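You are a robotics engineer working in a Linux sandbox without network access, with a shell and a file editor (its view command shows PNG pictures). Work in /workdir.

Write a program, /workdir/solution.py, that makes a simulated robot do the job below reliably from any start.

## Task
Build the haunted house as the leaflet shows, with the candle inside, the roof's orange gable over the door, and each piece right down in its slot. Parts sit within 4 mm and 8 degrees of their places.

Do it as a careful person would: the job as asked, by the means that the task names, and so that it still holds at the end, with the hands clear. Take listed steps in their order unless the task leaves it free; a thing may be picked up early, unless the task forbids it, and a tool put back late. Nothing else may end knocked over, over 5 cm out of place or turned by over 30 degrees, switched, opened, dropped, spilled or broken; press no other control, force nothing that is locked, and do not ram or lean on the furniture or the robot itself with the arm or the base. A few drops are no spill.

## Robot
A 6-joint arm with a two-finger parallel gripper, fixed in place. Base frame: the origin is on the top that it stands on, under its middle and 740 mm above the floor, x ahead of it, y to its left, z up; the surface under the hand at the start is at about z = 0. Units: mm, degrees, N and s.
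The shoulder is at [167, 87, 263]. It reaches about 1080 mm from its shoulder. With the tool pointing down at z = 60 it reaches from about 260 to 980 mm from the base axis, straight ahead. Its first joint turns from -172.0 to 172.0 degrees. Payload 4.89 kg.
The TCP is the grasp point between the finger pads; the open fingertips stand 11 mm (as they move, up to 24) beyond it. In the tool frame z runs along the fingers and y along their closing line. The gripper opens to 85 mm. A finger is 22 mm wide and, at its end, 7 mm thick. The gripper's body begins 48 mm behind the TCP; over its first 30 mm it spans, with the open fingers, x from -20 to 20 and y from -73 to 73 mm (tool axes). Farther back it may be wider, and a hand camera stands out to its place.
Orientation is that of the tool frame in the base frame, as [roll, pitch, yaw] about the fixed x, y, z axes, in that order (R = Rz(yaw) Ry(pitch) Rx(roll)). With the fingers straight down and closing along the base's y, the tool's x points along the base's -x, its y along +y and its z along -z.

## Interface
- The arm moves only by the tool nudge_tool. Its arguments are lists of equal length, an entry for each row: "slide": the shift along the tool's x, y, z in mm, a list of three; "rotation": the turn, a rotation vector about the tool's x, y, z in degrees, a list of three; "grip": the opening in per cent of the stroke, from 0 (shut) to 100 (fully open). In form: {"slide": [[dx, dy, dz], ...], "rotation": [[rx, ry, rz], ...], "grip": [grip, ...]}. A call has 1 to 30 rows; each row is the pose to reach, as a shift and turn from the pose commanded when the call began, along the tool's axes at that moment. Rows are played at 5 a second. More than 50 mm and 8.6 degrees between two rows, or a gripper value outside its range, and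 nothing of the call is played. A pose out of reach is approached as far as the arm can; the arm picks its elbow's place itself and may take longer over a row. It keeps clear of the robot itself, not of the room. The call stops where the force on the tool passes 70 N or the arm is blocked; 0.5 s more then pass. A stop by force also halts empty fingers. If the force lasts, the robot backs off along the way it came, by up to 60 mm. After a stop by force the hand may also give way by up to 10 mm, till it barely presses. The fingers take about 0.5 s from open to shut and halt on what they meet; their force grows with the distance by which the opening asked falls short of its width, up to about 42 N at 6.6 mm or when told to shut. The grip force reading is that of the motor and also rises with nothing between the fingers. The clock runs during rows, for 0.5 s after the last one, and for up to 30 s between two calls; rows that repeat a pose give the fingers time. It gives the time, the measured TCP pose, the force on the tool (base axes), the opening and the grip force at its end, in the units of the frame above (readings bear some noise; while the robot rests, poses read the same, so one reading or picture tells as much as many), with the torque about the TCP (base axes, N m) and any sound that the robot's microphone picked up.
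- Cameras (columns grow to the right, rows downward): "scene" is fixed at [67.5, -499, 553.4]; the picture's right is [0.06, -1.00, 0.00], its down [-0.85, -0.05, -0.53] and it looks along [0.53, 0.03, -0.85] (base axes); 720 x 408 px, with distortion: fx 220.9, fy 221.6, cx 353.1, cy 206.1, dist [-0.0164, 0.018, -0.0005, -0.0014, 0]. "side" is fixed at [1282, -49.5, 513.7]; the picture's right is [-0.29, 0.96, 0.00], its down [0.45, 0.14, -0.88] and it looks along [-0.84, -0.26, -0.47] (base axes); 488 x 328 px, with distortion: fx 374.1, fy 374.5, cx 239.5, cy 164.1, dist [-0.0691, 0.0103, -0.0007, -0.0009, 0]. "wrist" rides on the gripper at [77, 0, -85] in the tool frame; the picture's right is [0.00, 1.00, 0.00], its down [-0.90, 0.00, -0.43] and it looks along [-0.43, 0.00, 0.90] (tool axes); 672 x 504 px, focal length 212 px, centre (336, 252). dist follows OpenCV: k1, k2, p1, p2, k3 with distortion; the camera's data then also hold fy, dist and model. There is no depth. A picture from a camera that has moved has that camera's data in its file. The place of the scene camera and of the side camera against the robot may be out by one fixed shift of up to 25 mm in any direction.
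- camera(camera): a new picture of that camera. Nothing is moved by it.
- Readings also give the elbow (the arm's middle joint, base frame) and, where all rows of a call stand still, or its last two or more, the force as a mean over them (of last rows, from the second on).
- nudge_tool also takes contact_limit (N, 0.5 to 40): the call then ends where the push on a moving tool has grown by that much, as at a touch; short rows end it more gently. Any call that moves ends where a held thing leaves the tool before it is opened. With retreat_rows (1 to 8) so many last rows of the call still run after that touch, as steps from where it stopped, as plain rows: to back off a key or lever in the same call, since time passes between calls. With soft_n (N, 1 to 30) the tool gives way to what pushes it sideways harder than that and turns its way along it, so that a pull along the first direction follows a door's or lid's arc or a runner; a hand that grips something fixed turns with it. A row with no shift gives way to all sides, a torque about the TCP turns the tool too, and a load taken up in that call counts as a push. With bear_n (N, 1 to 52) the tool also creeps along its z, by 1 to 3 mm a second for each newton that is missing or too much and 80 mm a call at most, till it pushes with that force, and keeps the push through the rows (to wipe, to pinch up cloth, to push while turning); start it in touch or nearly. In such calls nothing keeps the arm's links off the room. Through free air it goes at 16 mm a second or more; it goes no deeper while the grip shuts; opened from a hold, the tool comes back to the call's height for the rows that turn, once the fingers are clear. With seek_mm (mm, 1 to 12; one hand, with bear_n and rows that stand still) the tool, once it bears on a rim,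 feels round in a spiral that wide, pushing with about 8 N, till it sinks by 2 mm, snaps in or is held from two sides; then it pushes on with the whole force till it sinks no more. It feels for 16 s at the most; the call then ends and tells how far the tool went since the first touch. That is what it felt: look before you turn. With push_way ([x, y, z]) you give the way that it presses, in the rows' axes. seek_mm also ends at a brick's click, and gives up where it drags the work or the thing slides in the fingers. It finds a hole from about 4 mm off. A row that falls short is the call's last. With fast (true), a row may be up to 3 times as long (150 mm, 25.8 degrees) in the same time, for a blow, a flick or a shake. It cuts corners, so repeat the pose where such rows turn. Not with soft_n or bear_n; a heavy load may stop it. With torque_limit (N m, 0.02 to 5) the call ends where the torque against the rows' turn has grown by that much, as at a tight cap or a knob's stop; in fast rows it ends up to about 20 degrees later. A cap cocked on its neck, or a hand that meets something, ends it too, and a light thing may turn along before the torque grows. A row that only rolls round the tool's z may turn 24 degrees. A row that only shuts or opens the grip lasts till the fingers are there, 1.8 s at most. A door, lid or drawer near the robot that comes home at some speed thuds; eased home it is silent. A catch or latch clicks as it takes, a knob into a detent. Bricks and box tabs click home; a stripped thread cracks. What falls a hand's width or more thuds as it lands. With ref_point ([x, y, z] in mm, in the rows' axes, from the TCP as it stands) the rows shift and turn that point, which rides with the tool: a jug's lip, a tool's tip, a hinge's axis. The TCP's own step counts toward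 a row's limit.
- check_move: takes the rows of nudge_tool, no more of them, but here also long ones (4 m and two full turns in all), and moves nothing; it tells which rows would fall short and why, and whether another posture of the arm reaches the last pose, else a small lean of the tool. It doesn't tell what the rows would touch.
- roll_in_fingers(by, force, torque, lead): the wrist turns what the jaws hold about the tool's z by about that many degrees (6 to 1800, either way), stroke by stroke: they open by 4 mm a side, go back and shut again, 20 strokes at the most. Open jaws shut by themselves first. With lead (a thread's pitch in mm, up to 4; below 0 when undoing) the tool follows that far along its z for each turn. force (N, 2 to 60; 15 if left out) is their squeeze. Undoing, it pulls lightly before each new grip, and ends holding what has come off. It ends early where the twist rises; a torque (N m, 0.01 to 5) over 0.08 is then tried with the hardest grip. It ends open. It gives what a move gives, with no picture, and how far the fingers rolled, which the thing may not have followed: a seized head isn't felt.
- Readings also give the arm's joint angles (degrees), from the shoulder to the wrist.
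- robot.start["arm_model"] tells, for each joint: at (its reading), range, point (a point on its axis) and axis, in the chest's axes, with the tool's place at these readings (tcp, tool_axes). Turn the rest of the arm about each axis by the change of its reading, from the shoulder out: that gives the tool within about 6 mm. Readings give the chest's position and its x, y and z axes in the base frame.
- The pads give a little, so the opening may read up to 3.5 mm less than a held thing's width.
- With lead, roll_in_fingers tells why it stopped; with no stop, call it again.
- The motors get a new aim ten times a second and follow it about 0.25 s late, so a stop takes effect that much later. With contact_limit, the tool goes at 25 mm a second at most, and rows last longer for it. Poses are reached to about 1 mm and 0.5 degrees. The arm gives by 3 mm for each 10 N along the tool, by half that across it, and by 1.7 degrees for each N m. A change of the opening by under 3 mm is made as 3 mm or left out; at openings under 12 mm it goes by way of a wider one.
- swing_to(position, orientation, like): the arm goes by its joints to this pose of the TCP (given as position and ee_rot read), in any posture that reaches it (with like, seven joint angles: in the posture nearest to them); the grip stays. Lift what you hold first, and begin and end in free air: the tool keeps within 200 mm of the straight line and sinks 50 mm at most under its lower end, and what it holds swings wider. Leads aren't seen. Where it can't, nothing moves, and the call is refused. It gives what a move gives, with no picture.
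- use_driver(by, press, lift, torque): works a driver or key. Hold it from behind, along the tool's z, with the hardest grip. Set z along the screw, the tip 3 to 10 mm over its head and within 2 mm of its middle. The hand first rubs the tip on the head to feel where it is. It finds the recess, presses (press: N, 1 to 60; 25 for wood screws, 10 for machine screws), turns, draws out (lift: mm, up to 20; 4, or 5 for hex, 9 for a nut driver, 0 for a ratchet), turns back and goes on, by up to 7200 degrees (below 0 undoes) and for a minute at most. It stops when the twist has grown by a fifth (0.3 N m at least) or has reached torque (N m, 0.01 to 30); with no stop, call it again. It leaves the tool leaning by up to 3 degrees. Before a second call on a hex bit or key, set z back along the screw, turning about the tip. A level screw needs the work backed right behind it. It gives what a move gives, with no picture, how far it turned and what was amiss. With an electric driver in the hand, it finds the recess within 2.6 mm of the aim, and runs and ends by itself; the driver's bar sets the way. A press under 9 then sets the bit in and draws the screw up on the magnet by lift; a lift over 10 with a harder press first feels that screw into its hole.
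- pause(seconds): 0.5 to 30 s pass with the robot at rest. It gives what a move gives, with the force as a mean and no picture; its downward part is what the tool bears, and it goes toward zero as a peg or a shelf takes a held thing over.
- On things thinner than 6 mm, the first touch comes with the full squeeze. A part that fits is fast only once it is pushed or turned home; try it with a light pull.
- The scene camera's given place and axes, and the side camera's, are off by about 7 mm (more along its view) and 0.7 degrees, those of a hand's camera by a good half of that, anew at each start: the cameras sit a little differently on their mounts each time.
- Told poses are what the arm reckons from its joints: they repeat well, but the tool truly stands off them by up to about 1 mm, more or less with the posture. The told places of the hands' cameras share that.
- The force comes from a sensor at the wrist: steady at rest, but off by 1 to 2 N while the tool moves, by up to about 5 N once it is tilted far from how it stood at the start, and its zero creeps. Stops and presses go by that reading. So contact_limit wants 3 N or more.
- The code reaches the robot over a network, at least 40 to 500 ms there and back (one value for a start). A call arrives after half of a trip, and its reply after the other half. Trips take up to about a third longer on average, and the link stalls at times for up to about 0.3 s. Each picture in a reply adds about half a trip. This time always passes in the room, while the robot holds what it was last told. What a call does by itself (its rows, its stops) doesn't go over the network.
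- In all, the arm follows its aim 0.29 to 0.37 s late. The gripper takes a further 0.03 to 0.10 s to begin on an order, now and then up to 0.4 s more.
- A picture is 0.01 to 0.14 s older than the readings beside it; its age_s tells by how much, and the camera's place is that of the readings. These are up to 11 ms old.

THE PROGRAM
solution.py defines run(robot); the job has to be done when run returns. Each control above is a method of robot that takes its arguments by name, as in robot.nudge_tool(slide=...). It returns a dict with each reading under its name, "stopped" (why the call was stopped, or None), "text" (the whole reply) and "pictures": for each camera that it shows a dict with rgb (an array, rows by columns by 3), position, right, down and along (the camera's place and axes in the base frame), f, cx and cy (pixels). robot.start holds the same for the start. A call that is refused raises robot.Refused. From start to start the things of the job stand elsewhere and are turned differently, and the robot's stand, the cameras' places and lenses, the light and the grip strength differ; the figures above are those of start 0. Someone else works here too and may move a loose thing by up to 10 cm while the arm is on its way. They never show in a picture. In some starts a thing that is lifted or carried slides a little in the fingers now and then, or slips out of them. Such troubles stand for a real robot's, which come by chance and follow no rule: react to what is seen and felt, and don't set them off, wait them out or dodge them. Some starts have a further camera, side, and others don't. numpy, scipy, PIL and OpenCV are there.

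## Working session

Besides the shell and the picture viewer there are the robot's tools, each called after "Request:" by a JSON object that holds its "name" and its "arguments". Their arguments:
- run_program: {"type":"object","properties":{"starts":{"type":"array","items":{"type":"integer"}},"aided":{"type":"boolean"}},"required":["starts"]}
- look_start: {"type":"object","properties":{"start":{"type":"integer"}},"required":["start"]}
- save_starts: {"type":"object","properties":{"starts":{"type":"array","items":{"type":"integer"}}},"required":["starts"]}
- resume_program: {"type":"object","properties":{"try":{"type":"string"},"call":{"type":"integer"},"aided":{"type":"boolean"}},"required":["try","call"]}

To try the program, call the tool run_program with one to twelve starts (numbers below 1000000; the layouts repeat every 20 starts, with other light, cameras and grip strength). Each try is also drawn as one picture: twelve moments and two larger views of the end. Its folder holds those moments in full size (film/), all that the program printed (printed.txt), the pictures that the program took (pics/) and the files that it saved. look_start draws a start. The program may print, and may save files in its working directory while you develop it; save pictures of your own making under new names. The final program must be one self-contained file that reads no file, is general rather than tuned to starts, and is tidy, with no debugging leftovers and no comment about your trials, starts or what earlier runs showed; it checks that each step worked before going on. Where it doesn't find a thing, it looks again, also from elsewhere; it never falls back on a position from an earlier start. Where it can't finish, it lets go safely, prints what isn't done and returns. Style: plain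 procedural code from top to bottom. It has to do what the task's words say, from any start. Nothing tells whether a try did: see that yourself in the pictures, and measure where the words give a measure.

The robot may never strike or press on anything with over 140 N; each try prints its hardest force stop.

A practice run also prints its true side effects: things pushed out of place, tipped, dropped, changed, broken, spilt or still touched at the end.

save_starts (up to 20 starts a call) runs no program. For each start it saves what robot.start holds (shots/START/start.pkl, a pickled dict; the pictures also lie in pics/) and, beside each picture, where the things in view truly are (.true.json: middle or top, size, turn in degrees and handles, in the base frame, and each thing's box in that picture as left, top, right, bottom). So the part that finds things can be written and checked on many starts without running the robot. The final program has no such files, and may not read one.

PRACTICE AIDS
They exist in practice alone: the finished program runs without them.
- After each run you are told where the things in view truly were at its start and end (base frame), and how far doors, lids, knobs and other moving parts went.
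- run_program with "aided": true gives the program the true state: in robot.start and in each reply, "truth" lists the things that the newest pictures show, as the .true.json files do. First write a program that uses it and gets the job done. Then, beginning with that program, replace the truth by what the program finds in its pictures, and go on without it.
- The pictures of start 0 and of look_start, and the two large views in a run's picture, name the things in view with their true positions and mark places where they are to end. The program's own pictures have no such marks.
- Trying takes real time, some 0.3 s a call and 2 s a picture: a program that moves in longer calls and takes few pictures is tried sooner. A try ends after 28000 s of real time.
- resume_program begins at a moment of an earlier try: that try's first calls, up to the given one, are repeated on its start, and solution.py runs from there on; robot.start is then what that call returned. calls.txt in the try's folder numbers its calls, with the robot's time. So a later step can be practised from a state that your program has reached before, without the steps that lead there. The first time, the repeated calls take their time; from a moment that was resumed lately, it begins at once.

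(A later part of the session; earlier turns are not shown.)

```bash
cd /workdir && ls && ls dev runs && cat dev/aided.py
```

```text
dev
pics
runs
shots
show_true.py
solution.py
start0
dev:
aided.py
cal1.py
f2.py
faces.py
mont.py
vis.py
x005.npy
xlib.py

runs:
002_start13
003_start1
004_start1
005_start1
006_start1
007_start1
008_start4
009_start1
010_start1
010_start12
011_start0
011_start1
011_start12
011_start2
011_start3
011_start5
011_start6
011_start7
import numpy as np
from scipy.spatial.transform import Rotation as Rot
class A: pass
def print(*a):
    with open('log.txt','a') as f: f.write(' '.join(str(x) for x in a)+'\n')
def Rz(a): return Rot.from_euler('z',a,degrees=True).as_matrix()
def toolR(yaw,tilt=0): return Rz(yaw)@np.diag([1.,-1,-1])@Rot.from_euler('y',tilt,degrees=True).as_matrix()
def pose(r): return np.array(r['position'],float), Rot.from_euler('xyz', r['ee_rot'], degrees=True).as_matrix()
def brief(r): return 'p=%s F=%s T=%s w=%.1f g=%.1f stop=%s'%(r['position'],r['wrist_force'],r['ft_torque'],r['gripper_width'],r['grip_force'],(r['stopped'] or '')[:70])
def branch(p,yaw):
    j1=np.degrees(np.arctan2(p[1],p[0]-60)-np.arcsin(min(1,133/np.hypot(p[0]-60,p[1]))))
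    return 180+j1+((yaw-j1)%360-180)
def go(robot,pts,w=None,step=45,**kw):
    if w is not None: A.w=w
    rows=[];p,y,t=A.p,A.yaw,A.tilt
    for q,y2,t2 in pts:
        q=np.array(q,float);y2=y if y2 is None else y2;t2=t if t2 is None else t2
        n=int(max(1,np.ceil(np.linalg.norm(q-p)/step),np.ceil(np.hypot(y2-y,t2-t)/8)))
        rows+=[(p+(q-p)*k,y+(y2-y)*k,t+(t2-t)*k) for k in np.arange(1,n+1)/n]
        p,y,t=q,y2,t2
    rows.append(rows[-1])
    for i in range(0,len(rows),30):
        ch=rows[i:i+30]
        r=robot.nudge_tool(slide=[list(A.R.T@(q-A.p)) for q,_,_ in ch],rotation=[list(Rot.from_matrix(A.R.T@toolR(a,b)).as_rotvec(degrees=True)) for _,a,b in ch],grip=[A.w/.85]*len(ch),**kw)
        A.p,A.yaw,A.tilt=ch[-1];A.R=toolR(A.yaw,A.tilt);A.r=r
        q,Q=pose(r)
        if r['stopped'] or np.linalg.norm(q-A.p)>3:
            if not kw: print('   !! short',A.p.round(1),brief(r),r['joint angles'])
            A.p,A.R=q,Q;break
    if 'sound' in r['text'] or 'heard' in r['text']: print('   SOUND',[l for l in r['text'].split('\n') if 'sound' in l or 'heard' in l])
    if not kw and not r['stopped']:
        A.p=A.p+.4*(q-A.p);A.R=A.R@Rot.from_rotvec(.4*Rot.from_matrix(A.R.T@Q).as_rotvec()).as_matrix()
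    return r
def grip(robot,w):
    A.w=w;A.r=robot.nudge_tool(slide=[[0,0,0]],rotation=[[0,0,0]],grip=[w/.85]);return A.r
def truth(robot,name,near=None,cam='wrist'):
    T=[t for t in robot.camera(camera=cam)['truth'] if t['name']==name]
    if not T: return truth(robot,name,near,'scene') if cam=='wrist' else None
    if near is not None: T.sort(key=lambda t:np.linalg.norm(np.array(t['centre'])-near))
    return T[0]
def up(z): return (np.array([A.p[0],A.p[1],max(z,A.p[2])]),None,None)
def at(p,z): return np.array([p[0],p[1],z])

def reach(robot,p,yaw,tilt):
    y=branch(p,yaw);pts=[(at(p,250),(y+A.yaw)/2,0),(at(p,250),y,tilt),(p-[0,0,6],y,tilt)]
    r=robot.check_move(slide=[list(A.R.T@(q-A.p)) for q,_,_ in pts],rotation=[list(Rot.from_matrix(A.R.T@toolR(a,b)).as_rotvec(degrees=True)) for _,a,b in pts],grip=[30]*len(pts))
    return 'would fall short' not in r
def transfer(robot,name,p,yaw,w,q,yaw2,depth,zc,zt,tilt=0):
    yaw=branch(p,yaw);yaw2=branch(q,yaw2)
    go(robot,[up(zt),(at(p,zt),yaw,tilt),(p+[0,0,60],None,None)],min(85,w+20))
    t0=truth(robot,name,p)
    if t0 and name in A.first:
        d=np.array(t0['centre'])-A.first.pop(name)
        if np.abs(d).max()>2: print('  MOVED',name,d);p=p+d;go(robot,[up(zt),(at(p,zt),yaw,tilt),(p+[0,0,60],None,None)])
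    go(robot,[(p,None,None)],step=20)
    r=grip(robot,0);p1=np.array(r['position']);print(name,'grip w=%.1f g=%.1f'%(r['gripper_width'],r['grip_force']),tilt)
    r=go(robot,[(p+[0,0,16],None,None)],step=6)
    if r['stopped'] or abs(r['gripper_width']-w)>3: print('  lift',brief(r))
    else: r=go(robot,[up(zc),(at(q,zc),yaw2,tilt),(q+[0,0,depth+35],None,None)])
    if r['stopped'] or abs(r['gripper_width']-w)>3:
        print('  LOST',name,'from',p.round(),'to',q.round(),brief(r),r['text'][-200:].replace('\n','|'));robot.pause(seconds=1);print('     now',truth(robot,name,p));return False
    t=truth(robot,name,q);dz=0
    if t and t0:
        d=Rz(-yaw2)@(np.array(t['centre'])-r['position'])-Rz(-yaw)@(np.array(t0['centre'])-p1)
        if np.abs(d).max()>2.2 or t['tilt']>1: print('  SLID',name,d.round(1),t['tilt']);dz=-d[2]
    q=q+[0,0,dz]
    go(robot,[(q+[0,0,depth+8],None,None)],step=20)
    r=go(robot,[(q+[0,0,-4],None,None)],step=4,contact_limit=5)
    print('  gap %.1f'%(r['position'][2]-q[2]),(np.array(r['position'])-q).round(1),r['wrist_force'])
    if r['position'][2]-q[2]>2.5:
        r=robot.nudge_tool(slide=[[0,0,0]]*2,rotation=[[0,0,0]]*2,grip=[0,0],bear_n=10,seek_mm=3);A.p,A.R=pose(r)
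        print('  SEEK',name,(A.p-q).round(1),brief(r))
    grip(robot,min(85,w+14))
    go(robot,[(A.p+[0,0,40],None,None)],step=20)
    return True
def run(robot):
    A.p,A.R=pose(robot.start);A.yaw=180;A.tilt=0;A.w=85
    T={t['name']:t for t in robot.start['truth']}
    A.first={n:np.array(t['centre']) for n,t in T.items() if n not in('side wall','picket fence','flameless candle','chimney','house roof')}
    pl=T['house plinth'];k=pl['yaw'];o=at(pl['centre'],0)
    B=lambda x,y,z:o+Rz(k)@[x,y,z]
    def P(x,y,z):
        t=truth(robot,'house plinth')
        if np.abs(at(t['centre'],0)-o).max()>3: print('  PLINTH',t)
        return at(t['centre'],0)+Rz(t['yaw'])@[x,y,z]
    def loose(n):
        c=truth(robot,n);A.first[n]=np.array(c['centre'])
        if n in T and np.abs(A.first[n]-T[n]['centre']).max()>2: print('  MOVED earlier',T[n],c)
        return c
    go(robot,[up(320),(B(-150,-80,320),branch(o,k-90),0)])
    c=loose('flameless candle');p=np.array(c['centre'],float)
    transfer(robot,'flameless candle',p+[0,0,12],k,36,P(-40,25,50),k,12,110,200)
    for name,p,q,dy,dep,zc in(('door wall',(-215,135,125),(-40,-13,131),0,12,240),('window wall',(-360,135,125),(-40,63,131),0,12,240),
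        ('side wall',(-215,50,62),(-83,25,80),-90,85,215),('side wall',(-360,50,62),(3,25,80),-90,85,260)):
        if not transfer(robot,name,B(*p),k,5,P(*q),k+dy,dep,zc,230):return
    go(robot,[up(280)]);go(robot,[(B(200,60,280),None,None)])
    c=loose('house roof')
    if not transfer(robot,'house roof',at(c['centre'],103.5),c['yaw']-90,18,P(-40,25,182),k-90,25,300,280):return
    tl=next(t for t in(0,15,30,45) if reach(robot,B(205,-40,50),k,t))
    transfer(robot,'wooden bat',B(205,-40,50),k,5,P(-40,-15,208.5),k,9,260,260,tl)
    go(robot,[up(280)]);go(robot,[(B(-250,-80,280),None,None)])
    c=loose('chimney')
    if c['tilt']<5:
        a=(c['yaw']-k+90)%180-90
        transfer(robot,'chimney',at(c['centre'],c['centre'][2]+17),k+a-90,25,P(-40,61,207),k-90,9,290,290)
    for name,p,q,y1,y2,w,dep,zc,tl in(('tree trunk',(375,130,70),(79,35,76),0,0,5,12,215,0),('tree crown',(375,40,118),(79,35,136),0,-90,5,72,250,0),
        ('gravestone',(-375,-30,48),(100,-66,54),0,0,5,12,290,0),('wooden ghost',(296,-40,56),(56,-34,62),0,0,5,12,200,0),
        ('picket fence',(-190,-30,46),(8,-68,52),-90,-90,60,12,290,0),('picket fence',(-285,-30,46),(-88,-68,52),-90,-90,60,12,130,0)):
        if name=='wooden ghost' and not reach(robot,B(*p),k,0):
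            for dy,t,z,w2 in((0,15,56,5),(0,25,56,5),(-90,15,77,28),(-90,25,77,28)):
                if reach(robot,B(300,-40,z),k+dy,t):
                    transfer(robot,name,B(300,-40,z),k+dy,w2,B(375,130,z),k+dy,12,130,270,t);p=(371,130,56);break
        transfer(robot,name,B(*p),k+y1,w,P(*q),k+y2,dep,zc,270,tl)
    go(robot,[up(280),(B(0,-120,280),None,None)])
    robot.camera(camera='wrist')
```

```bash
cd /workdir && cat dev/vis.py dev/cal1.py dev/mont.py
```

```text
import numpy as np, json, cv2
def load(path):
    c=json.load(open(path.replace('.png','.json')))
    for k in('position','right','down','along'): c[k]=np.array(c[k],float)
    c['rgb']=cv2.imread(path)[:,:,::-1].copy()
    return c
def ray(c,u,v):
    d=c['right']*(u-c['cx'])/c['f']+c['down']*(v-c['cy'])/c['f']+c['along'];return d/np.linalg.norm(d)
def tri(obs):
    A=np.zeros((3,3));b=np.zeros(3)
    for c,u,v in obs:
        d=ray(c,u,v);M=np.eye(3)-np.outer(d,d);A+=M;b+=M@c['position']
    return np.linalg.solve(A,b)
def proj(c,P):
    q=np.asarray(P,float)-c['position'];z=q@c['along']
    return np.stack([c['cx']+c['f']*(q@c['right'])/z,c['cy']+c['f']*(q@c['down'])/z],-1)
def rect(c,o,ex,ey,w,h,s):
    X,Y=np.meshgrid(np.arange(int(w*s))/s,np.arange(int(h*s))/s)
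    uv=proj(c,np.asarray(o)+X[...,None]*np.asarray(ex)+Y[...,None]*np.asarray(ey)).astype(np.float32)
    return cv2.remap(c['rgb'],uv[...,0],uv[...,1],cv2.INTER_CUBIC)
from scipy.spatial.transform import Rotation as Rot
from scipy.ndimage import map_coordinates, gaussian_filter1d
def corr(c,x):
    C=np.array([c['right'],c['down'],c['along']]).T
    u,_,vt=np.linalg.svd(C);C=u@vt
    d=dict(c);d['position']=c['position']+C@x[:3]
    C=C@Rot.from_rotvec(x[3:6],degrees=True).as_matrix()
    d['right'],d['down'],d['along']=C.T
    if len(x)>6: d['cx']=c['cx']+x[6];d['cy']=c['cy']+x[7]; d['f']=c['f']+x[8]
    return d
def samp(img,uv):
    return cv2.remap(img,uv[...,0].astype(np.float32),uv[...,1].astype(np.float32),cv2.INTER_LINEAR)
import sys,glob;sys.path.insert(0,'/workdir/dev')
from vis import *
from scipy.optimize import least_squares
fs=sorted(glob.glob('runs/005_start1/pics/*wrist.png'))
cs=[load(f) for f in fs]
def K(P): P=np.asarray(P,float);return np.stack([490-P[...,0],-254-P[...,1],P[...,2]],-1)
# green-ness edge of top face
cor=np.array([[-125,-85,24],[125,-85,24],[125,85,24],[-125,85,24]],float)
P=[];T=[]
for i in range(4):
    a,b=cor[i],cor[(i+1)%4]
    for t in np.linspace(.04,.96,30): P.append(a+(b-a)*t);T.append((b-a)/np.linalg.norm(b-a))
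P=np.array(P);T=np.array(T);N=np.cross(T,[0,0,1])
x=np.zeros(6)
for it,rng in enumerate((12,6,3,3)):
    obs=[]
    for c0 in cs:
        c=corr(c0,x);uv=proj(c,K(P));t=proj(c,K(P+T))-uv;n=np.stack([t[:,1],-t[:,0]],1);n/=np.linalg.norm(n,axis=1)[:,None]
        n*=np.sign(np.sum((proj(c,K(P+N))-uv)*n,1))[:,None]
        ok=(uv[:,0]>15)&(uv[:,0]<657)&(uv[:,1]>15)&(uv[:,1]<290)&((K(P)-c['position'])@c['along']>50)
        if ok.sum()<5: obs.append(None);continue
        s=np.arange(-rng-3,rng+3.01,.25)
        pr=samp(c['rgb'].astype(np.float32),uv[ok,None]+n[ok,None]*s[None,:,None])
        ins=pr[:,:6].mean(1);good=(ins[:,1]>ins[:,0]*1.03)&(ins[:,1]>ins[:,2]*1.1)
        g=np.linalg.norm(gaussian_filter1d(pr,2.5,axis=1,order=1),axis=2)
        e=[]
        for gi in g:
            pk=[k for k in range(8,len(s)-8) if gi[k]>=gi[k-1] and gi[k]>gi[k+1] and gi[k]>1.8]
            e.append(s[pk[0]] if pk else np.nan)
        e=np.array(e);good&=np.isfinite(e)
        obs.append((c0,P[ok][good],(uv[ok]+n[ok]*e[:,None])[good],n[ok][good]))
    def res(x): return np.concatenate([np.sum((proj(corr(o[0],x),K(o[1]))-o[2])*o[3],1) for o in obs if o])
    r=least_squares(res,x,loss='soft_l1',f_scale=.3);x=r.x;print(x.round(3),len(r.fun),np.median(abs(r.fun)))
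for i,o in enumerate(obs):
    if o: e=np.sum((proj(corr(o[0],x),K(o[1]))-o[2])*o[3],1);print(i,len(e),np.round(np.median(e),2),np.round(np.median(abs(e)),2),end='; ')
np.save('dev/x005.npy',x)
im=np.median([rect(corr(cs[i],x),K([-130,90,24]),[-1,0,0],[0,1,0],260,180,6) for i in (2,)],axis=0).astype('uint8')
im=np.clip(255*(im/200.)**0.7,0,255).astype('uint8')
for X in range(-120,130,10): cv2.line(im,((X+130)*6,0),((X+130)*6,14),(255,0,0));cv2.putText(im,str(X),((X+130)*6-10,28),0,.4,(255,0,0))
for Y in range(-80,90,10): cv2.line(im,(0,(90-Y)*6),(14,(90-Y)*6),(255,0,0));cv2.putText(im,str(Y),(16,(90-Y)*6+4),0,.4,(255,0,0))
cv2.imwrite('pics/a.png',im[:,:,::-1])
import sys,glob,cv2,numpy as np
# usage: mont.py run idx,idx.. cols scale [y0 y1 x0 x1]
run=glob.glob(f'/workdir/runs/{sys.argv[1]}_*')[0]
fs=sorted(glob.glob(run+'/pics/*wrist.png'))
idx=[int(i) for i in sys.argv[2].split(',')];cols=int(sys.argv[3]);sc=float(sys.argv[4])
c=[int(a) for a in sys.argv[5:9]] or [0,504,0,672]
ims=[]
for i in idx:
    im=cv2.imread(fs[i])[::-1,::-1][c[0]:c[1],c[2]:c[3]]
    im=cv2.resize(np.clip(255*(im/230.)**0.7,0,255).astype('uint8'),None,fx=sc,fy=sc,interpolation=cv2.INTER_CUBIC if sc>1 else cv2.INTER_AREA)
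    cv2.putText(im,f'{i}:'+fs[i][-13:-10],(4,16),0,.55,(0,255,255),1);ims.append(im)
while len(ims)%cols: ims.append(ims[0]*0)
cv2.imwrite('/workdir/pics/a.png',np.vstack([np.hstack(ims[i:i+cols]) for i in range(0,len(ims),cols)]))
```

View /workdir/start0/pics/000_scene.png

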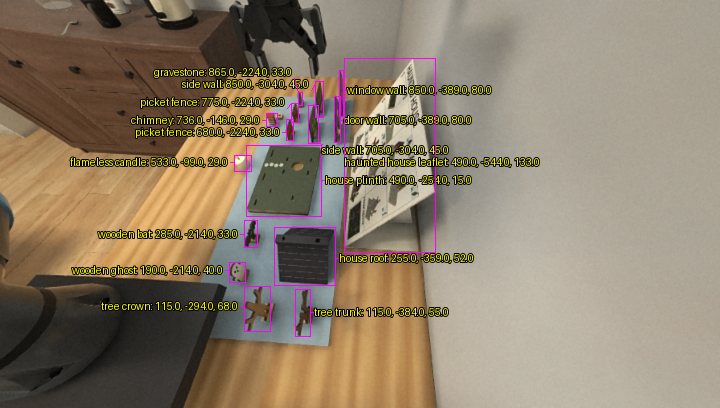

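View /workdir/start0/pics/000_wrist.png

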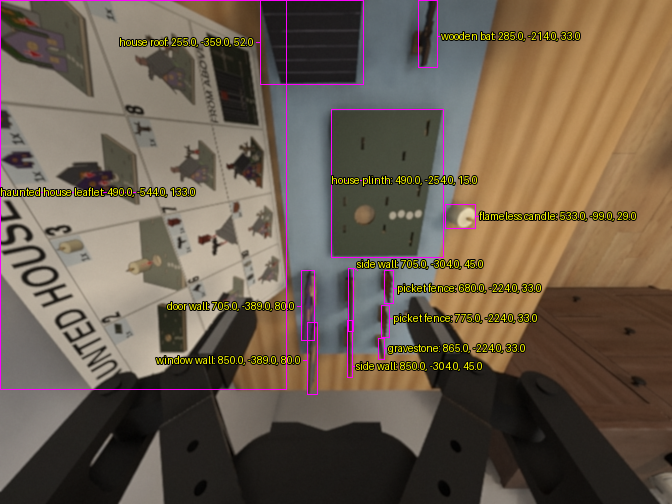

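```bash
cd /workdir && ls runs/011_start7 runs/011_start7/pics | head -80; cut -c1-220 runs/011_start7/log.txt; cat show_true.py
```

```text
runs/011_start7:
calls.txt
film
film.png
log.txt
pics
printed.txt
solution.py

runs/011_start7/pics:
000_scene.json
000_scene.png
000_side.json
000_side.png
000_wrist.json
000_wrist.png
002_wrist.json
002_wrist.png
003_wrist.json
003_wrist.png
006_wrist.json
006_wrist.png
012_wrist.json
012_wrist.png
018_wrist.json
018_wrist.png
021_wrist.json
021_wrist.png
027_wrist.json
027_wrist.png
034_wrist.json
034_wrist.png
036_wrist.json
036_wrist.png
043_wrist.json
043_wrist.png
049_wrist.json
049_wrist.png
052_wrist.json
052_wrist.png
058_wrist.json
058_wrist.png
065_wrist.json
065_wrist.png
068_wrist.json
068_wrist.png
074_wrist.json
074_wrist.png
084_wrist.json
084_wrist.png
085_wrist.json
085_wrist.png
087_wrist.json
087_wrist.png
093_wrist.json
093_wrist.png
102_wrist.json
102_wrist.png
105_wrist.json
105_wrist.png
111_wrist.json
111_wrist.png
119_wrist.json
119_wrist.png
120_wrist.json
120_wrist.png
122_wrist.json
122_wrist.png
128_wrist.json
128_wrist.png
134_wrist.json
134_wrist.png
136_wrist.json
136_wrist.png
142_wrist.json
142_wrist.png
149_wrist.json
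149_wrist.png
151_wrist.json
151_wrist.png
flameless candle grip w=35.6 g=32.7 0
  gap -0.2 [-0.1 -0.3 -0.2] [0.7, 0.3, 0.7]
door wall grip w=4.8 g=30.5 0
  gap 0.1 [ 0.4 -0.2  0.1] [-0.1, 0.4, 0.7]
window wall grip w=4.8 g=30.4 0
  gap -0.3 [ 0.   0.3 -0.3] [0.2, 0.7, 1.0]
side wall grip w=4.8 g=29.8 0
  gap 0.1 [ 0.  -0.2  0.1] [-0.7, 0.5, 1.0]
side wall grip w=4.8 g=30.5 0
  SLID side wall [  -1.7  -86.8 -119.6] 0
  gap -3.6 [ 0.2  0.6 -3.6] [-0.9, 0.0, -0.2]
house roof grip w=18.0 g=32.8 0
  gap 16.2 [ 0.4 -0.3 16.2] [-0.5, 0.4, 0.8]
  SEEK house roof [-0.6 -0.7  0.1] p=[529.4, -279.7, 182.1] F=[0.5, -0.2, 0.6] T=[0.07, 0.03, 0.02] w=18.0 g=32.2 stop=stopped in row 2: it sank and bears again, or is held from two sides; 
wooden bat grip w=4.8 g=30.5 0
  gap -0.4 [ 0.2  0.  -0.4] [-0.3, 1.0, 0.8]
chimney grip w=24.4 g=33.1 0
  gap -0.4 [-0.2  0.6 -0.4] [-0.6, 0.6, 1.0]
tree trunk grip w=5.2 g=31.0 0
  gap 16.1 [-0.2  0.5 16.1] [-0.6, 0.3, 1.5]
  SEEK tree trunk [-2.9 -0.4 15.8] p=[408.1, -289.4, 91.8] F=[0.7, -2.4, 7.1] T=[-0.15, -0.05, 0.03] w=4.8 g=30.5 stop=
   !! short [ 408.1 -289.4  131.8] p=[407.1, -288.1, 129.2] F=[0.7, 0.3, -0.1] T=[-0.03, 0.09, 0.01] w=18.8 g=0.0 stop= [-56.9, 12.0, 0.0, 129.6, 141.3, 90.2, -57.4]
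tree crown grip w=4.8 g=30.6 0
  gap 8.3 [ 0.2 -0.2  8.3] [0.6, 0.9, -0.1]
  SEEK tree crown [-0.8  1.7  4. ] p=[410.2, -287.3, 140.0] F=[0.0, -1.4, 7.2] T=[-0.22, -0.09, 0.03] w=4.8 g=31.1 stop=
   !! short [ 410.2 -287.3  180. ] p=[410.1, -285.7, 177.2] F=[-0.3, 0.9, 0.3] T=[-0.11, -0.05, 0.01] w=18.8 g=0.1 stop= [-56.5, 6.0, 0.0, 126.7, 132.5, 89.9, 34.4]
gravestone grip w=5.2 g=30.0 0
  gap 0.0 [0.1 0.3 0. ] [-0.6, 0.3, 0.9]
wooden ghost grip w=4.8 g=30.2 15
  gap -0.4 [-0.1 -0.2 -0.4] [-0.8, -0.1, 0.5]
wooden ghost grip w=4.8 g=30.3 0
  gap 16.3 [ 0.2 -0.7 16.3] [-0.3, 0.7, 0.9]
  SEEK wooden ghost [ 0.8 -3.9 16.1] p=[434.8, -223.9, 78.1] F=[2.7, 1.4, 7.9] T=[-0.09, -0.11, 0.03] w=4.8 g=30.3 stop=
   !! short [ 434.8 -223.9  118.1] p=[433.1, -223.9, 115.2] F=[-0.4, 0.1, 0.1] T=[0.01, -0.06, 0.02] w=18.8 g=0.2 stop= [-49.0, 12.1, 0.0, 133.0, 145.2, 89.9, -49.9]
picket fence grip w=60.0 g=33.0 0
   !! short [ 482. -186.   99.] p=[484.4, -189.4, 118.2] F=[-5.4, 1.5, 46.2] T=[-2.17, -0.97, -0.3] w=60.0 g=32.5 stop= [-39.8, 14.5, 0.0, 131.3, 150.7, 91.9, 51.0]
  SLID picket fence [-1.  -0.2  0.2] 5
   !! short [ 482.  -186.    71.8] p=[485.1, -192.1, 118.9] F=[0.1, 0.0, 11.3] T=[-0.51, -0.08, 0.0] w=60.0 g=32.9 stop=stopped in row 3: the force on the tool passed its limit at 96 N (the  [-40.0, 14.5, 0.0, 131.4, 151
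  gap 68.1 [ 3.1 -7.  68.1] [0.6, 0.4, 2.9]
  SEEK picket fence [ 4.7 -9.  11. ] p=[486.7, -195.0, 62.8] F=[0.5, 1.3, 1.1] T=[-0.08, 0.1, 0.03] w=60.0 g=32.7 stop=stopped in row 2: it sank and bears again, or is held from two sides; 
picket fence grip w=60.0 g=32.3 0
  gap 0.5 [ 0.2 -0.3  0.5] [-0.6, 0.3, 0.5]
import json,glob,pickle,sys
import numpy as np
for s in range(20):
    d=pickle.load(open(f'shots/{s}/start.pkl','rb'))
    seen={}
    for f in sorted(glob.glob(f'shots/{s}/pics/*.true.json')):
        for t in json.load(open(f))['things']:
            seen[(t['name'],tuple(t['centre']))]=t
    T={t['name']:t for t in seen.values()}
    p=T['house plinth'];a=np.radians(p['yaw']);R=np.array([[np.cos(a),-np.sin(a)],[np.sin(a),np.cos(a)]])
    def loc(n):
        if n not in T: return None
        t=T[n];v=R.T@(np.array(t['centre'][:2])-p['centre'][:2]);return (round(v[0]),round(v[1]),round(t['centre'][2]),round((t['yaw']-p['yaw']+180)%360-180),t['tilt'])
    print(s,'tcp',d['position'],len(d['pictures']),'plinth',p['centre'],p['yaw'],'candle',loc('flameless candle'),'chim',loc('chimney'),'roof',loc('house roof'),'door',loc('door wall'),len(seen), set(T)-{'house plinth','door wall','window wall','side wall','flameless candle','house roof','chimney','wooden bat','tree trunk','tree crown','picket fence','gravestone','wooden ghost','haunted house leaflet','house board'})
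    if s==0:
        for t in seen.values():
            v=R.T@(np.array(t['centre'][:2])-p['centre'][:2]);print('    ',t['name'],v.round(),t['size'])
```

```bash
cd /workdir && for d in runs/009* runs/010* runs/011*; do echo "== $d $(grep -c 'grip w' $d/log.txt 2>/dev/null)"; grep -E "LOST|SLID|MOVED|PLINTH|lift|SOUND" $d/log.txt 2>/dev/null| cut -c1-230; done; python show_true.py 2>/dev/null | cut -c1-220
```

```text
== runs/009_start1 
== runs/010_start1 
== runs/010_start12 
== runs/011_start0 15
  SLID flameless candle [-0.2 -0.9  0.8] 11
  SLID side wall [   0.2  -85.8 -120.3] 0
  SLID picket fence [-1.2 -0.9  0. ] 5
== runs/011_start1 2
   SOUND ['heard: thud']
  LOST door wall from [ 705. -389.  125.] to [ 530. -241.  131.] p=[603.3, -302.9, 239.2] F=[-0.3, 0.1, -0.5] T=[-0.02, -0.02, 0.0] w=0.0 g=21.6 stop=stopped in row 7: the held thing left the tool; the commanded pose is  hest posi
== runs/011_start12 15
  SLID flameless candle [-1.  -0.6  1.4] 8
  SLID side wall [  -2.1  -88.5 -118.2] 0
  lift p=[215.8, -159.7, 96.0] F=[0.6, 0.0, 3.2] T=[-0.12, -0.09, 0.01] w=0.0 g=26.5 stop=stopped in row 4: the held thing left the tool; the commanded pose is 
  LOST wooden ghost from [ 215. -159.   77.] to [ 282. -332.   77.] p=[215.8, -159.7, 96.0] F=[0.6, 0.0, 3.2] T=[-0.12, -0.09, 0.01] w=0.0 g=26.5 stop=stopped in row 4: the held thing left the tool; the commanded pose is  0, -140.
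  lift p=[284.5, -328.7, 71.9] F=[-0.2, 0.2, 0.7] T=[-0.03, -0.03, 0.01] w=0.0 g=27.0 stop=
  LOST wooden ghost from [ 285. -329.   56.] to [392.  12.  62.] p=[284.5, -328.7, 71.9] F=[-0.2, 0.2, 0.7] T=[-0.03, -0.03, 0.01] w=0.0 g=27.0 stop=  90.0, -120.3]|elbow: [95.9, -110.1, 672.0]|joints allow a turn about the tool's
  SLID picket fence [-1.  -0.4  0.2] 5
== runs/011_start2 14
  SLID side wall [  -0.3  -87.  -120.4] 0
  lift p=[251.5, -123.7, 96.8] F=[2.3, 2.2, 11.9] T=[0.05, 0.02, -0.03] w=0.0 g=14.5 stop=
  LOST wooden ghost from [ 251. -123.   77.] to [ 318. -296.   77.] p=[251.5, -123.7, 96.8] F=[2.3, 2.2, 11.9] T=[0.05, 0.02, -0.03] w=0.0 g=14.5 stop= 7]|elbow: [41.9, 50.1, 684.8]|joints allow a turn about the tool's z of: [190.
  lift p=[321.4, -293.6, 71.8] F=[0.1, -0.4, -0.7] T=[0.07, 0.01, 0.0] w=0.0 g=20.0 stop=
  LOST wooden ghost from [ 321. -293.   56.] to [427.  45.  62.] p=[321.4, -293.6, 71.8] F=[0.1, -0.4, -0.7] T=[0.07, 0.01, 0.0] w=0.0 g=20.0 stop=  90.0, -113.5]|elbow: [108.1, -102.0, 673.0]|joints allow a turn about the tool's 
  SLID picket fence [-1.  -1.4 -0.6] 6
== runs/011_start3 15
  SLID side wall [   2.3  -86.4 -119.8] 0
  SLID chimney [-0.4  0.8  0.2] 2
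  lift p=[89.9, -344.5, 267.5] F=[0.1, -0.2, -0.3] T=[0.04, 0.03, 0.01] w=0.0 g=32.6 stop=
  LOST tree crown from [  65. -344.  118.] to [ 361. -339.  136.] p=[89.9, -344.5, 267.5] F=[0.1, -0.2, -0.3] T=[0.04, 0.03, 0.01] w=0.0 g=32.6 stop= obot's body; short by 5.0 mm and 0.0 degrees)|joints allow a turn about the tool
  lift p=[140.9, -265.3, 96.6] F=[1.3, -1.8, 10.9] T=[0.19, -0.12, -0.03] w=0.0 g=30.5 stop=
  LOST wooden ghost from [ 140. -264.   77.] to [  65. -434.   77.] p=[140.9, -265.3, 96.6] F=[1.3, -1.8, 10.9] T=[0.19, -0.12, -0.03] w=0.0 g=30.5 stop= ]|elbow: [66.0, -6.0, 687.8]|joints allow a turn about the tool's z of: [180
  lift p=[68.7, -433.4, 71.6] F=[-0.9, -0.3, -0.4] T=[0.04, -0.11, -0.02] w=0.0 g=33.0 stop=
  LOST wooden ghost from [  69. -434.   56.] to [ 384. -270.   62.] p=[68.7, -433.4, 71.6] F=[-0.9, -0.3, -0.4] T=[0.04, -0.11, -0.02] w=0.0 g=33.0 stop=  89.9, -107.1]|elbow: [27.1, -134.2, 665.1]|joints allow a turn about the to
  SLID picket fence [-1.  -1.2  0.1] 6
== runs/011_start5 2
  lift p=[613.9, -155.1, 57.9] F=[-1.1, 0.1, -0.6] T=[0.0, -0.15, -0.01] w=40.0 g=32.8 stop=
  LOST flameless candle from [ 614. -155.   42.] to [ 530. -329.   50.] p=[613.9, -155.1, 57.9] F=[-1.1, 0.1, -0.6] T=[0.0, -0.15, -0.01] w=40.0 g=32.8 stop= 9.8, -29.1]|elbow: [264.9, -107.1, 618.9]|joints allow a turn about the 
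  MOVED door wall [ 0. -8.  0.]
  lift p=[707.1, -451.1, 164.9] F=[-0.6, -3.3, 42.1] T=[-1.03, 0.0, 0.02] w=39.2 g=32.7 stop=
  LOST door wall from [ 705. -447.  125.] to [ 530. -291.  131.] p=[707.1, -451.1, 164.9] F=[-0.6, -3.3, 42.1] T=[-1.03, 0.0, 0.02] w=39.2 g=32.7 stop=  allow a turn about the tool's z of: [220.0, -130.0]|chest position: [-0.4, 0.
== runs/011_start6 15
  SLID flameless candle [-0.8 -0.7  1.6] 6
  SLID side wall [  -0.8  -86.2 -119.3] 0
== runs/011_start7 15
  SLID side wall [  -1.7  -86.8 -119.6] 0
  SLID picket fence [-1.  -0.2  0.2] 5
0 tcp [502.1, -334.6, 327.0] 3 plinth [490.0, -254.0, 15.0] 180.0 candle (-43, -155, 29, -60, 14) chim (-246, -108, 29, -177, 0) roof (235, 105, 52, 0, 0) door (-215, 135, 80, 0, 0) 16 set()
     house plinth [0. 0.] [250.0, 170.0, 18.0]
     door wall [-215.  135.] [112.0, 5.0, 147.0]
     window wall [-360.  135.] [112.0, 5.0, 147.0]
     side wall [-215.   50.] [104.0, 5.0, 78.0]
     side wall [-360.   50.] [104.0, 5.0, 78.0]
     flameless candle [ -43. -155.] [36.0, 36.0, 52.0]
     house roof [235. 105.] [146.0, 116.0, 92.0]
     chimney [-246. -108.] [25.0, 25.0, 46.0]
     wooden bat [205. -40.] [70.0, 5.0, 48.0]
     tree trunk [375. 130.] [82.0, 5.0, 97.0]
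     tree crown [375.  40.] [78.0, 5.0, 124.0]
     picket fence [-190.  -30.] [60.0, 5.0, 53.0]
     picket fence [-285.  -30.] [60.0, 5.0, 53.0]
     gravestone [-375.  -30.] [32.0, 5.0, 54.0]
     wooden ghost [300. -40.] [42.0, 5.0, 67.0]
     haunted house leaflet [ -0. 290.] [420.0, 193.0, 265.0]
1 tcp [466.8, -184.2, 320.6] 3 plinth [490.0, -254.0, 15.0] -180.0 candle (-73, -127, 32, -68, 0) chim (-256, -78, 29, 44, 0) roof (235, 105, 52, 0, 0) door (-215, 135, 80, 0, 0) 16 set()
2 tcp [575.7, -110.3, 347.8] 3 plinth [491.0, 61.0, 15.0] -135.0 candle (-199, -136, 32, 34, 0) chim (-469, -105, 11, 99, 85) roof (235, 105, 52, 0, 0) door (-214, 135, 80, 0, 0) 16 set()
3 tcp [498.0, -144.9, 336.5] 3 plinth [440.0, -304.0, 15.0] -180.0 candle (-50, -121, 32, 25, 0) chim (-297, -180, 23, 64, 0) roof (235, 105, 52, 0, 0) door (-215, 135, 80, 0, 0) 16 set()
4 tcp [63.1, -579.6, 291.2] 3 plinth [440.0, -304.0, 15.0] 180.0 candle (-196, -137, 32, 19, 0) chim (-288, -156, 12, -74, 87) roof (235, 105, 52, 0, 0) door (-215, 135, 80, 0, 0) 16 set()
5 tcp [414.5, -239.1, 254.6] 3 plinth [490.0, -304.0, 15.0] 180.0 candle (-124, -149, 30, -25, 22) chim (-441, -112, 23, 119, 0) roof (235, 105, 52, 0, 0) door (-215, 135, 80, 0, 0) 16 set()
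6 tcp [300.7, -395.4, 264.4] 3 plinth [490.0, -254.0, 15.0] 180.0 candle (-220, -156, 29, -139, 13) chim (-243, -62, 29, -145, 0) roof (235, 105, 52, 0, 0) door (-215, 135, 80, 0, 0) 16 set()
7 tcp [590.9, 134.3, 328.1] 3 plinth [490.0, -254.0, 15.0] -180.0 candle (-105, -120, 32, 86, 0) chim (-332, -201, 23, -93, 0) roof (235, 105, 52, 0, 0) door (-215, 135, 80, 0, 0) 15 set()
8 tcp [460.8, -247.5, 268.9] 3 plinth [490.0, -254.0, 15.0] -180.0 candle (-198, -118, 32, 26, 0) chim (-386, -117, 29, 6, 0) roof (235, 105, 52, 0, 0) door (-215, 135, 80, 0, 0) 16 set()
9 tcp [267.1, -457.2, 308.8] 3 plinth [440.0, -304.0, 15.0] 180.0 candle (-156, -153, 29, -151, 15) chim (-320, -123, 29, 161, 0) roof (235, 105, 52, 0, 0) door (-215, 135, 80, 0, 0) 16 set()
10 tcp [471.2, -308.7, 253.3] 3 plinth [490.0, -254.0, 15.0] -180.0 candle (-218, -132, 32, -27, 0) chim (-299, -184, 23, 176, 0) roof (235, 105, 52, 0, 0) door (-215, 135, 80, 0, 0) 16 set()
11 tcp [585.9, -138.4, 353.3] 3 plinth [440.0, -304.0, 15.0] -180.0 candle (-110, -126, 32, 136, 0) chim (-441, -117, 23, -103, 0) roof (255, 92, 52, 86, 0) door (-215, 135, 80, 0, 0) 16 set()
12 tcp [477.0, -56.2, 348.1] 3 plinth [455.0, 25.0, 15.0] -135.0 candle (-128, -151, 30, -47, 18) chim (-328, -78, 29, -118, 0) roof (255, 97, 52, 90, 0) door (-216, 135, 80, 0, 0) 16 set()
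13 tcp [352.4, -420.1, 340.7] 3 plinth [490.0, -254.0, 15.0] -180.0 candle (-224, -195, 26, 79, 0) chim (-412, -120, 29, -11, 0) roof (235, 105, 52, 0, 0) door (-215, 135, 80, 0, 0) 16 set()
14 tcp [477.5, -336.2, 267.2] 3 plinth [490.0, -254.0, 15.0] 180.0 candle (-223, -154, 29, 0, 14) chim (-377, -73, 29, -20, 0) roof (235, 105, 52, 0, 0) door (-215, 135, 80, 0, 0) 16 set()
15 tcp [513.9, 92.8, 293.4] 3 plinth [490.0, -254.0, 15.0] 180.0 candle (-30, -155, 29, -94, 13) chim (-286, -186, 23, -112, 0) roof (229, 85, 52, -159, 0) door (-215, 135, 80, 0, 0) 15 set()
16 tcp [456.6, -158.8, 333.2] 3 plinth [490.0, -254.0, 15.0] 180.0 candle (-80, -155, 29, -180, 13) chim (-422, -32, 29, -75, 0) roof (235, 105, 52, 0, 0) door (-215, 135, 80, 0, 0) 16 set()
17 tcp [476.6, -325.2, 329.4] 3 plinth [490.0, -254.0, 15.0] -180.0 candle (-230, -99, 32, -80, 0) chim (-345, -182, 23, -73, 0) roof (235, 105, 52, 0, 0) door (-215, 135, 80, 0, 0) 16 set()
18 tcp [273.1, -421.2, 283.5] 3 plinth [490.0, -254.0, 15.0] 180.0 candle (-120, -153, 30, -69, 15) chim (-462, -28, 23, 97, 0) roof (235, 105, 52, 0, 0) door (-215, 135, 80, 0, 0) 16 set()
19 tcp [517.9, -172.7, 277.3] 3 plinth [490.0, -254.0, 15.0] 180.0 candle (-199, -155, 29, -109, 14) chim (-359, -76, 29, -53, 0) roof (235, 105, 52, 0, 0) door (-215, 135, 80, 0, 0) 16 set()
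```

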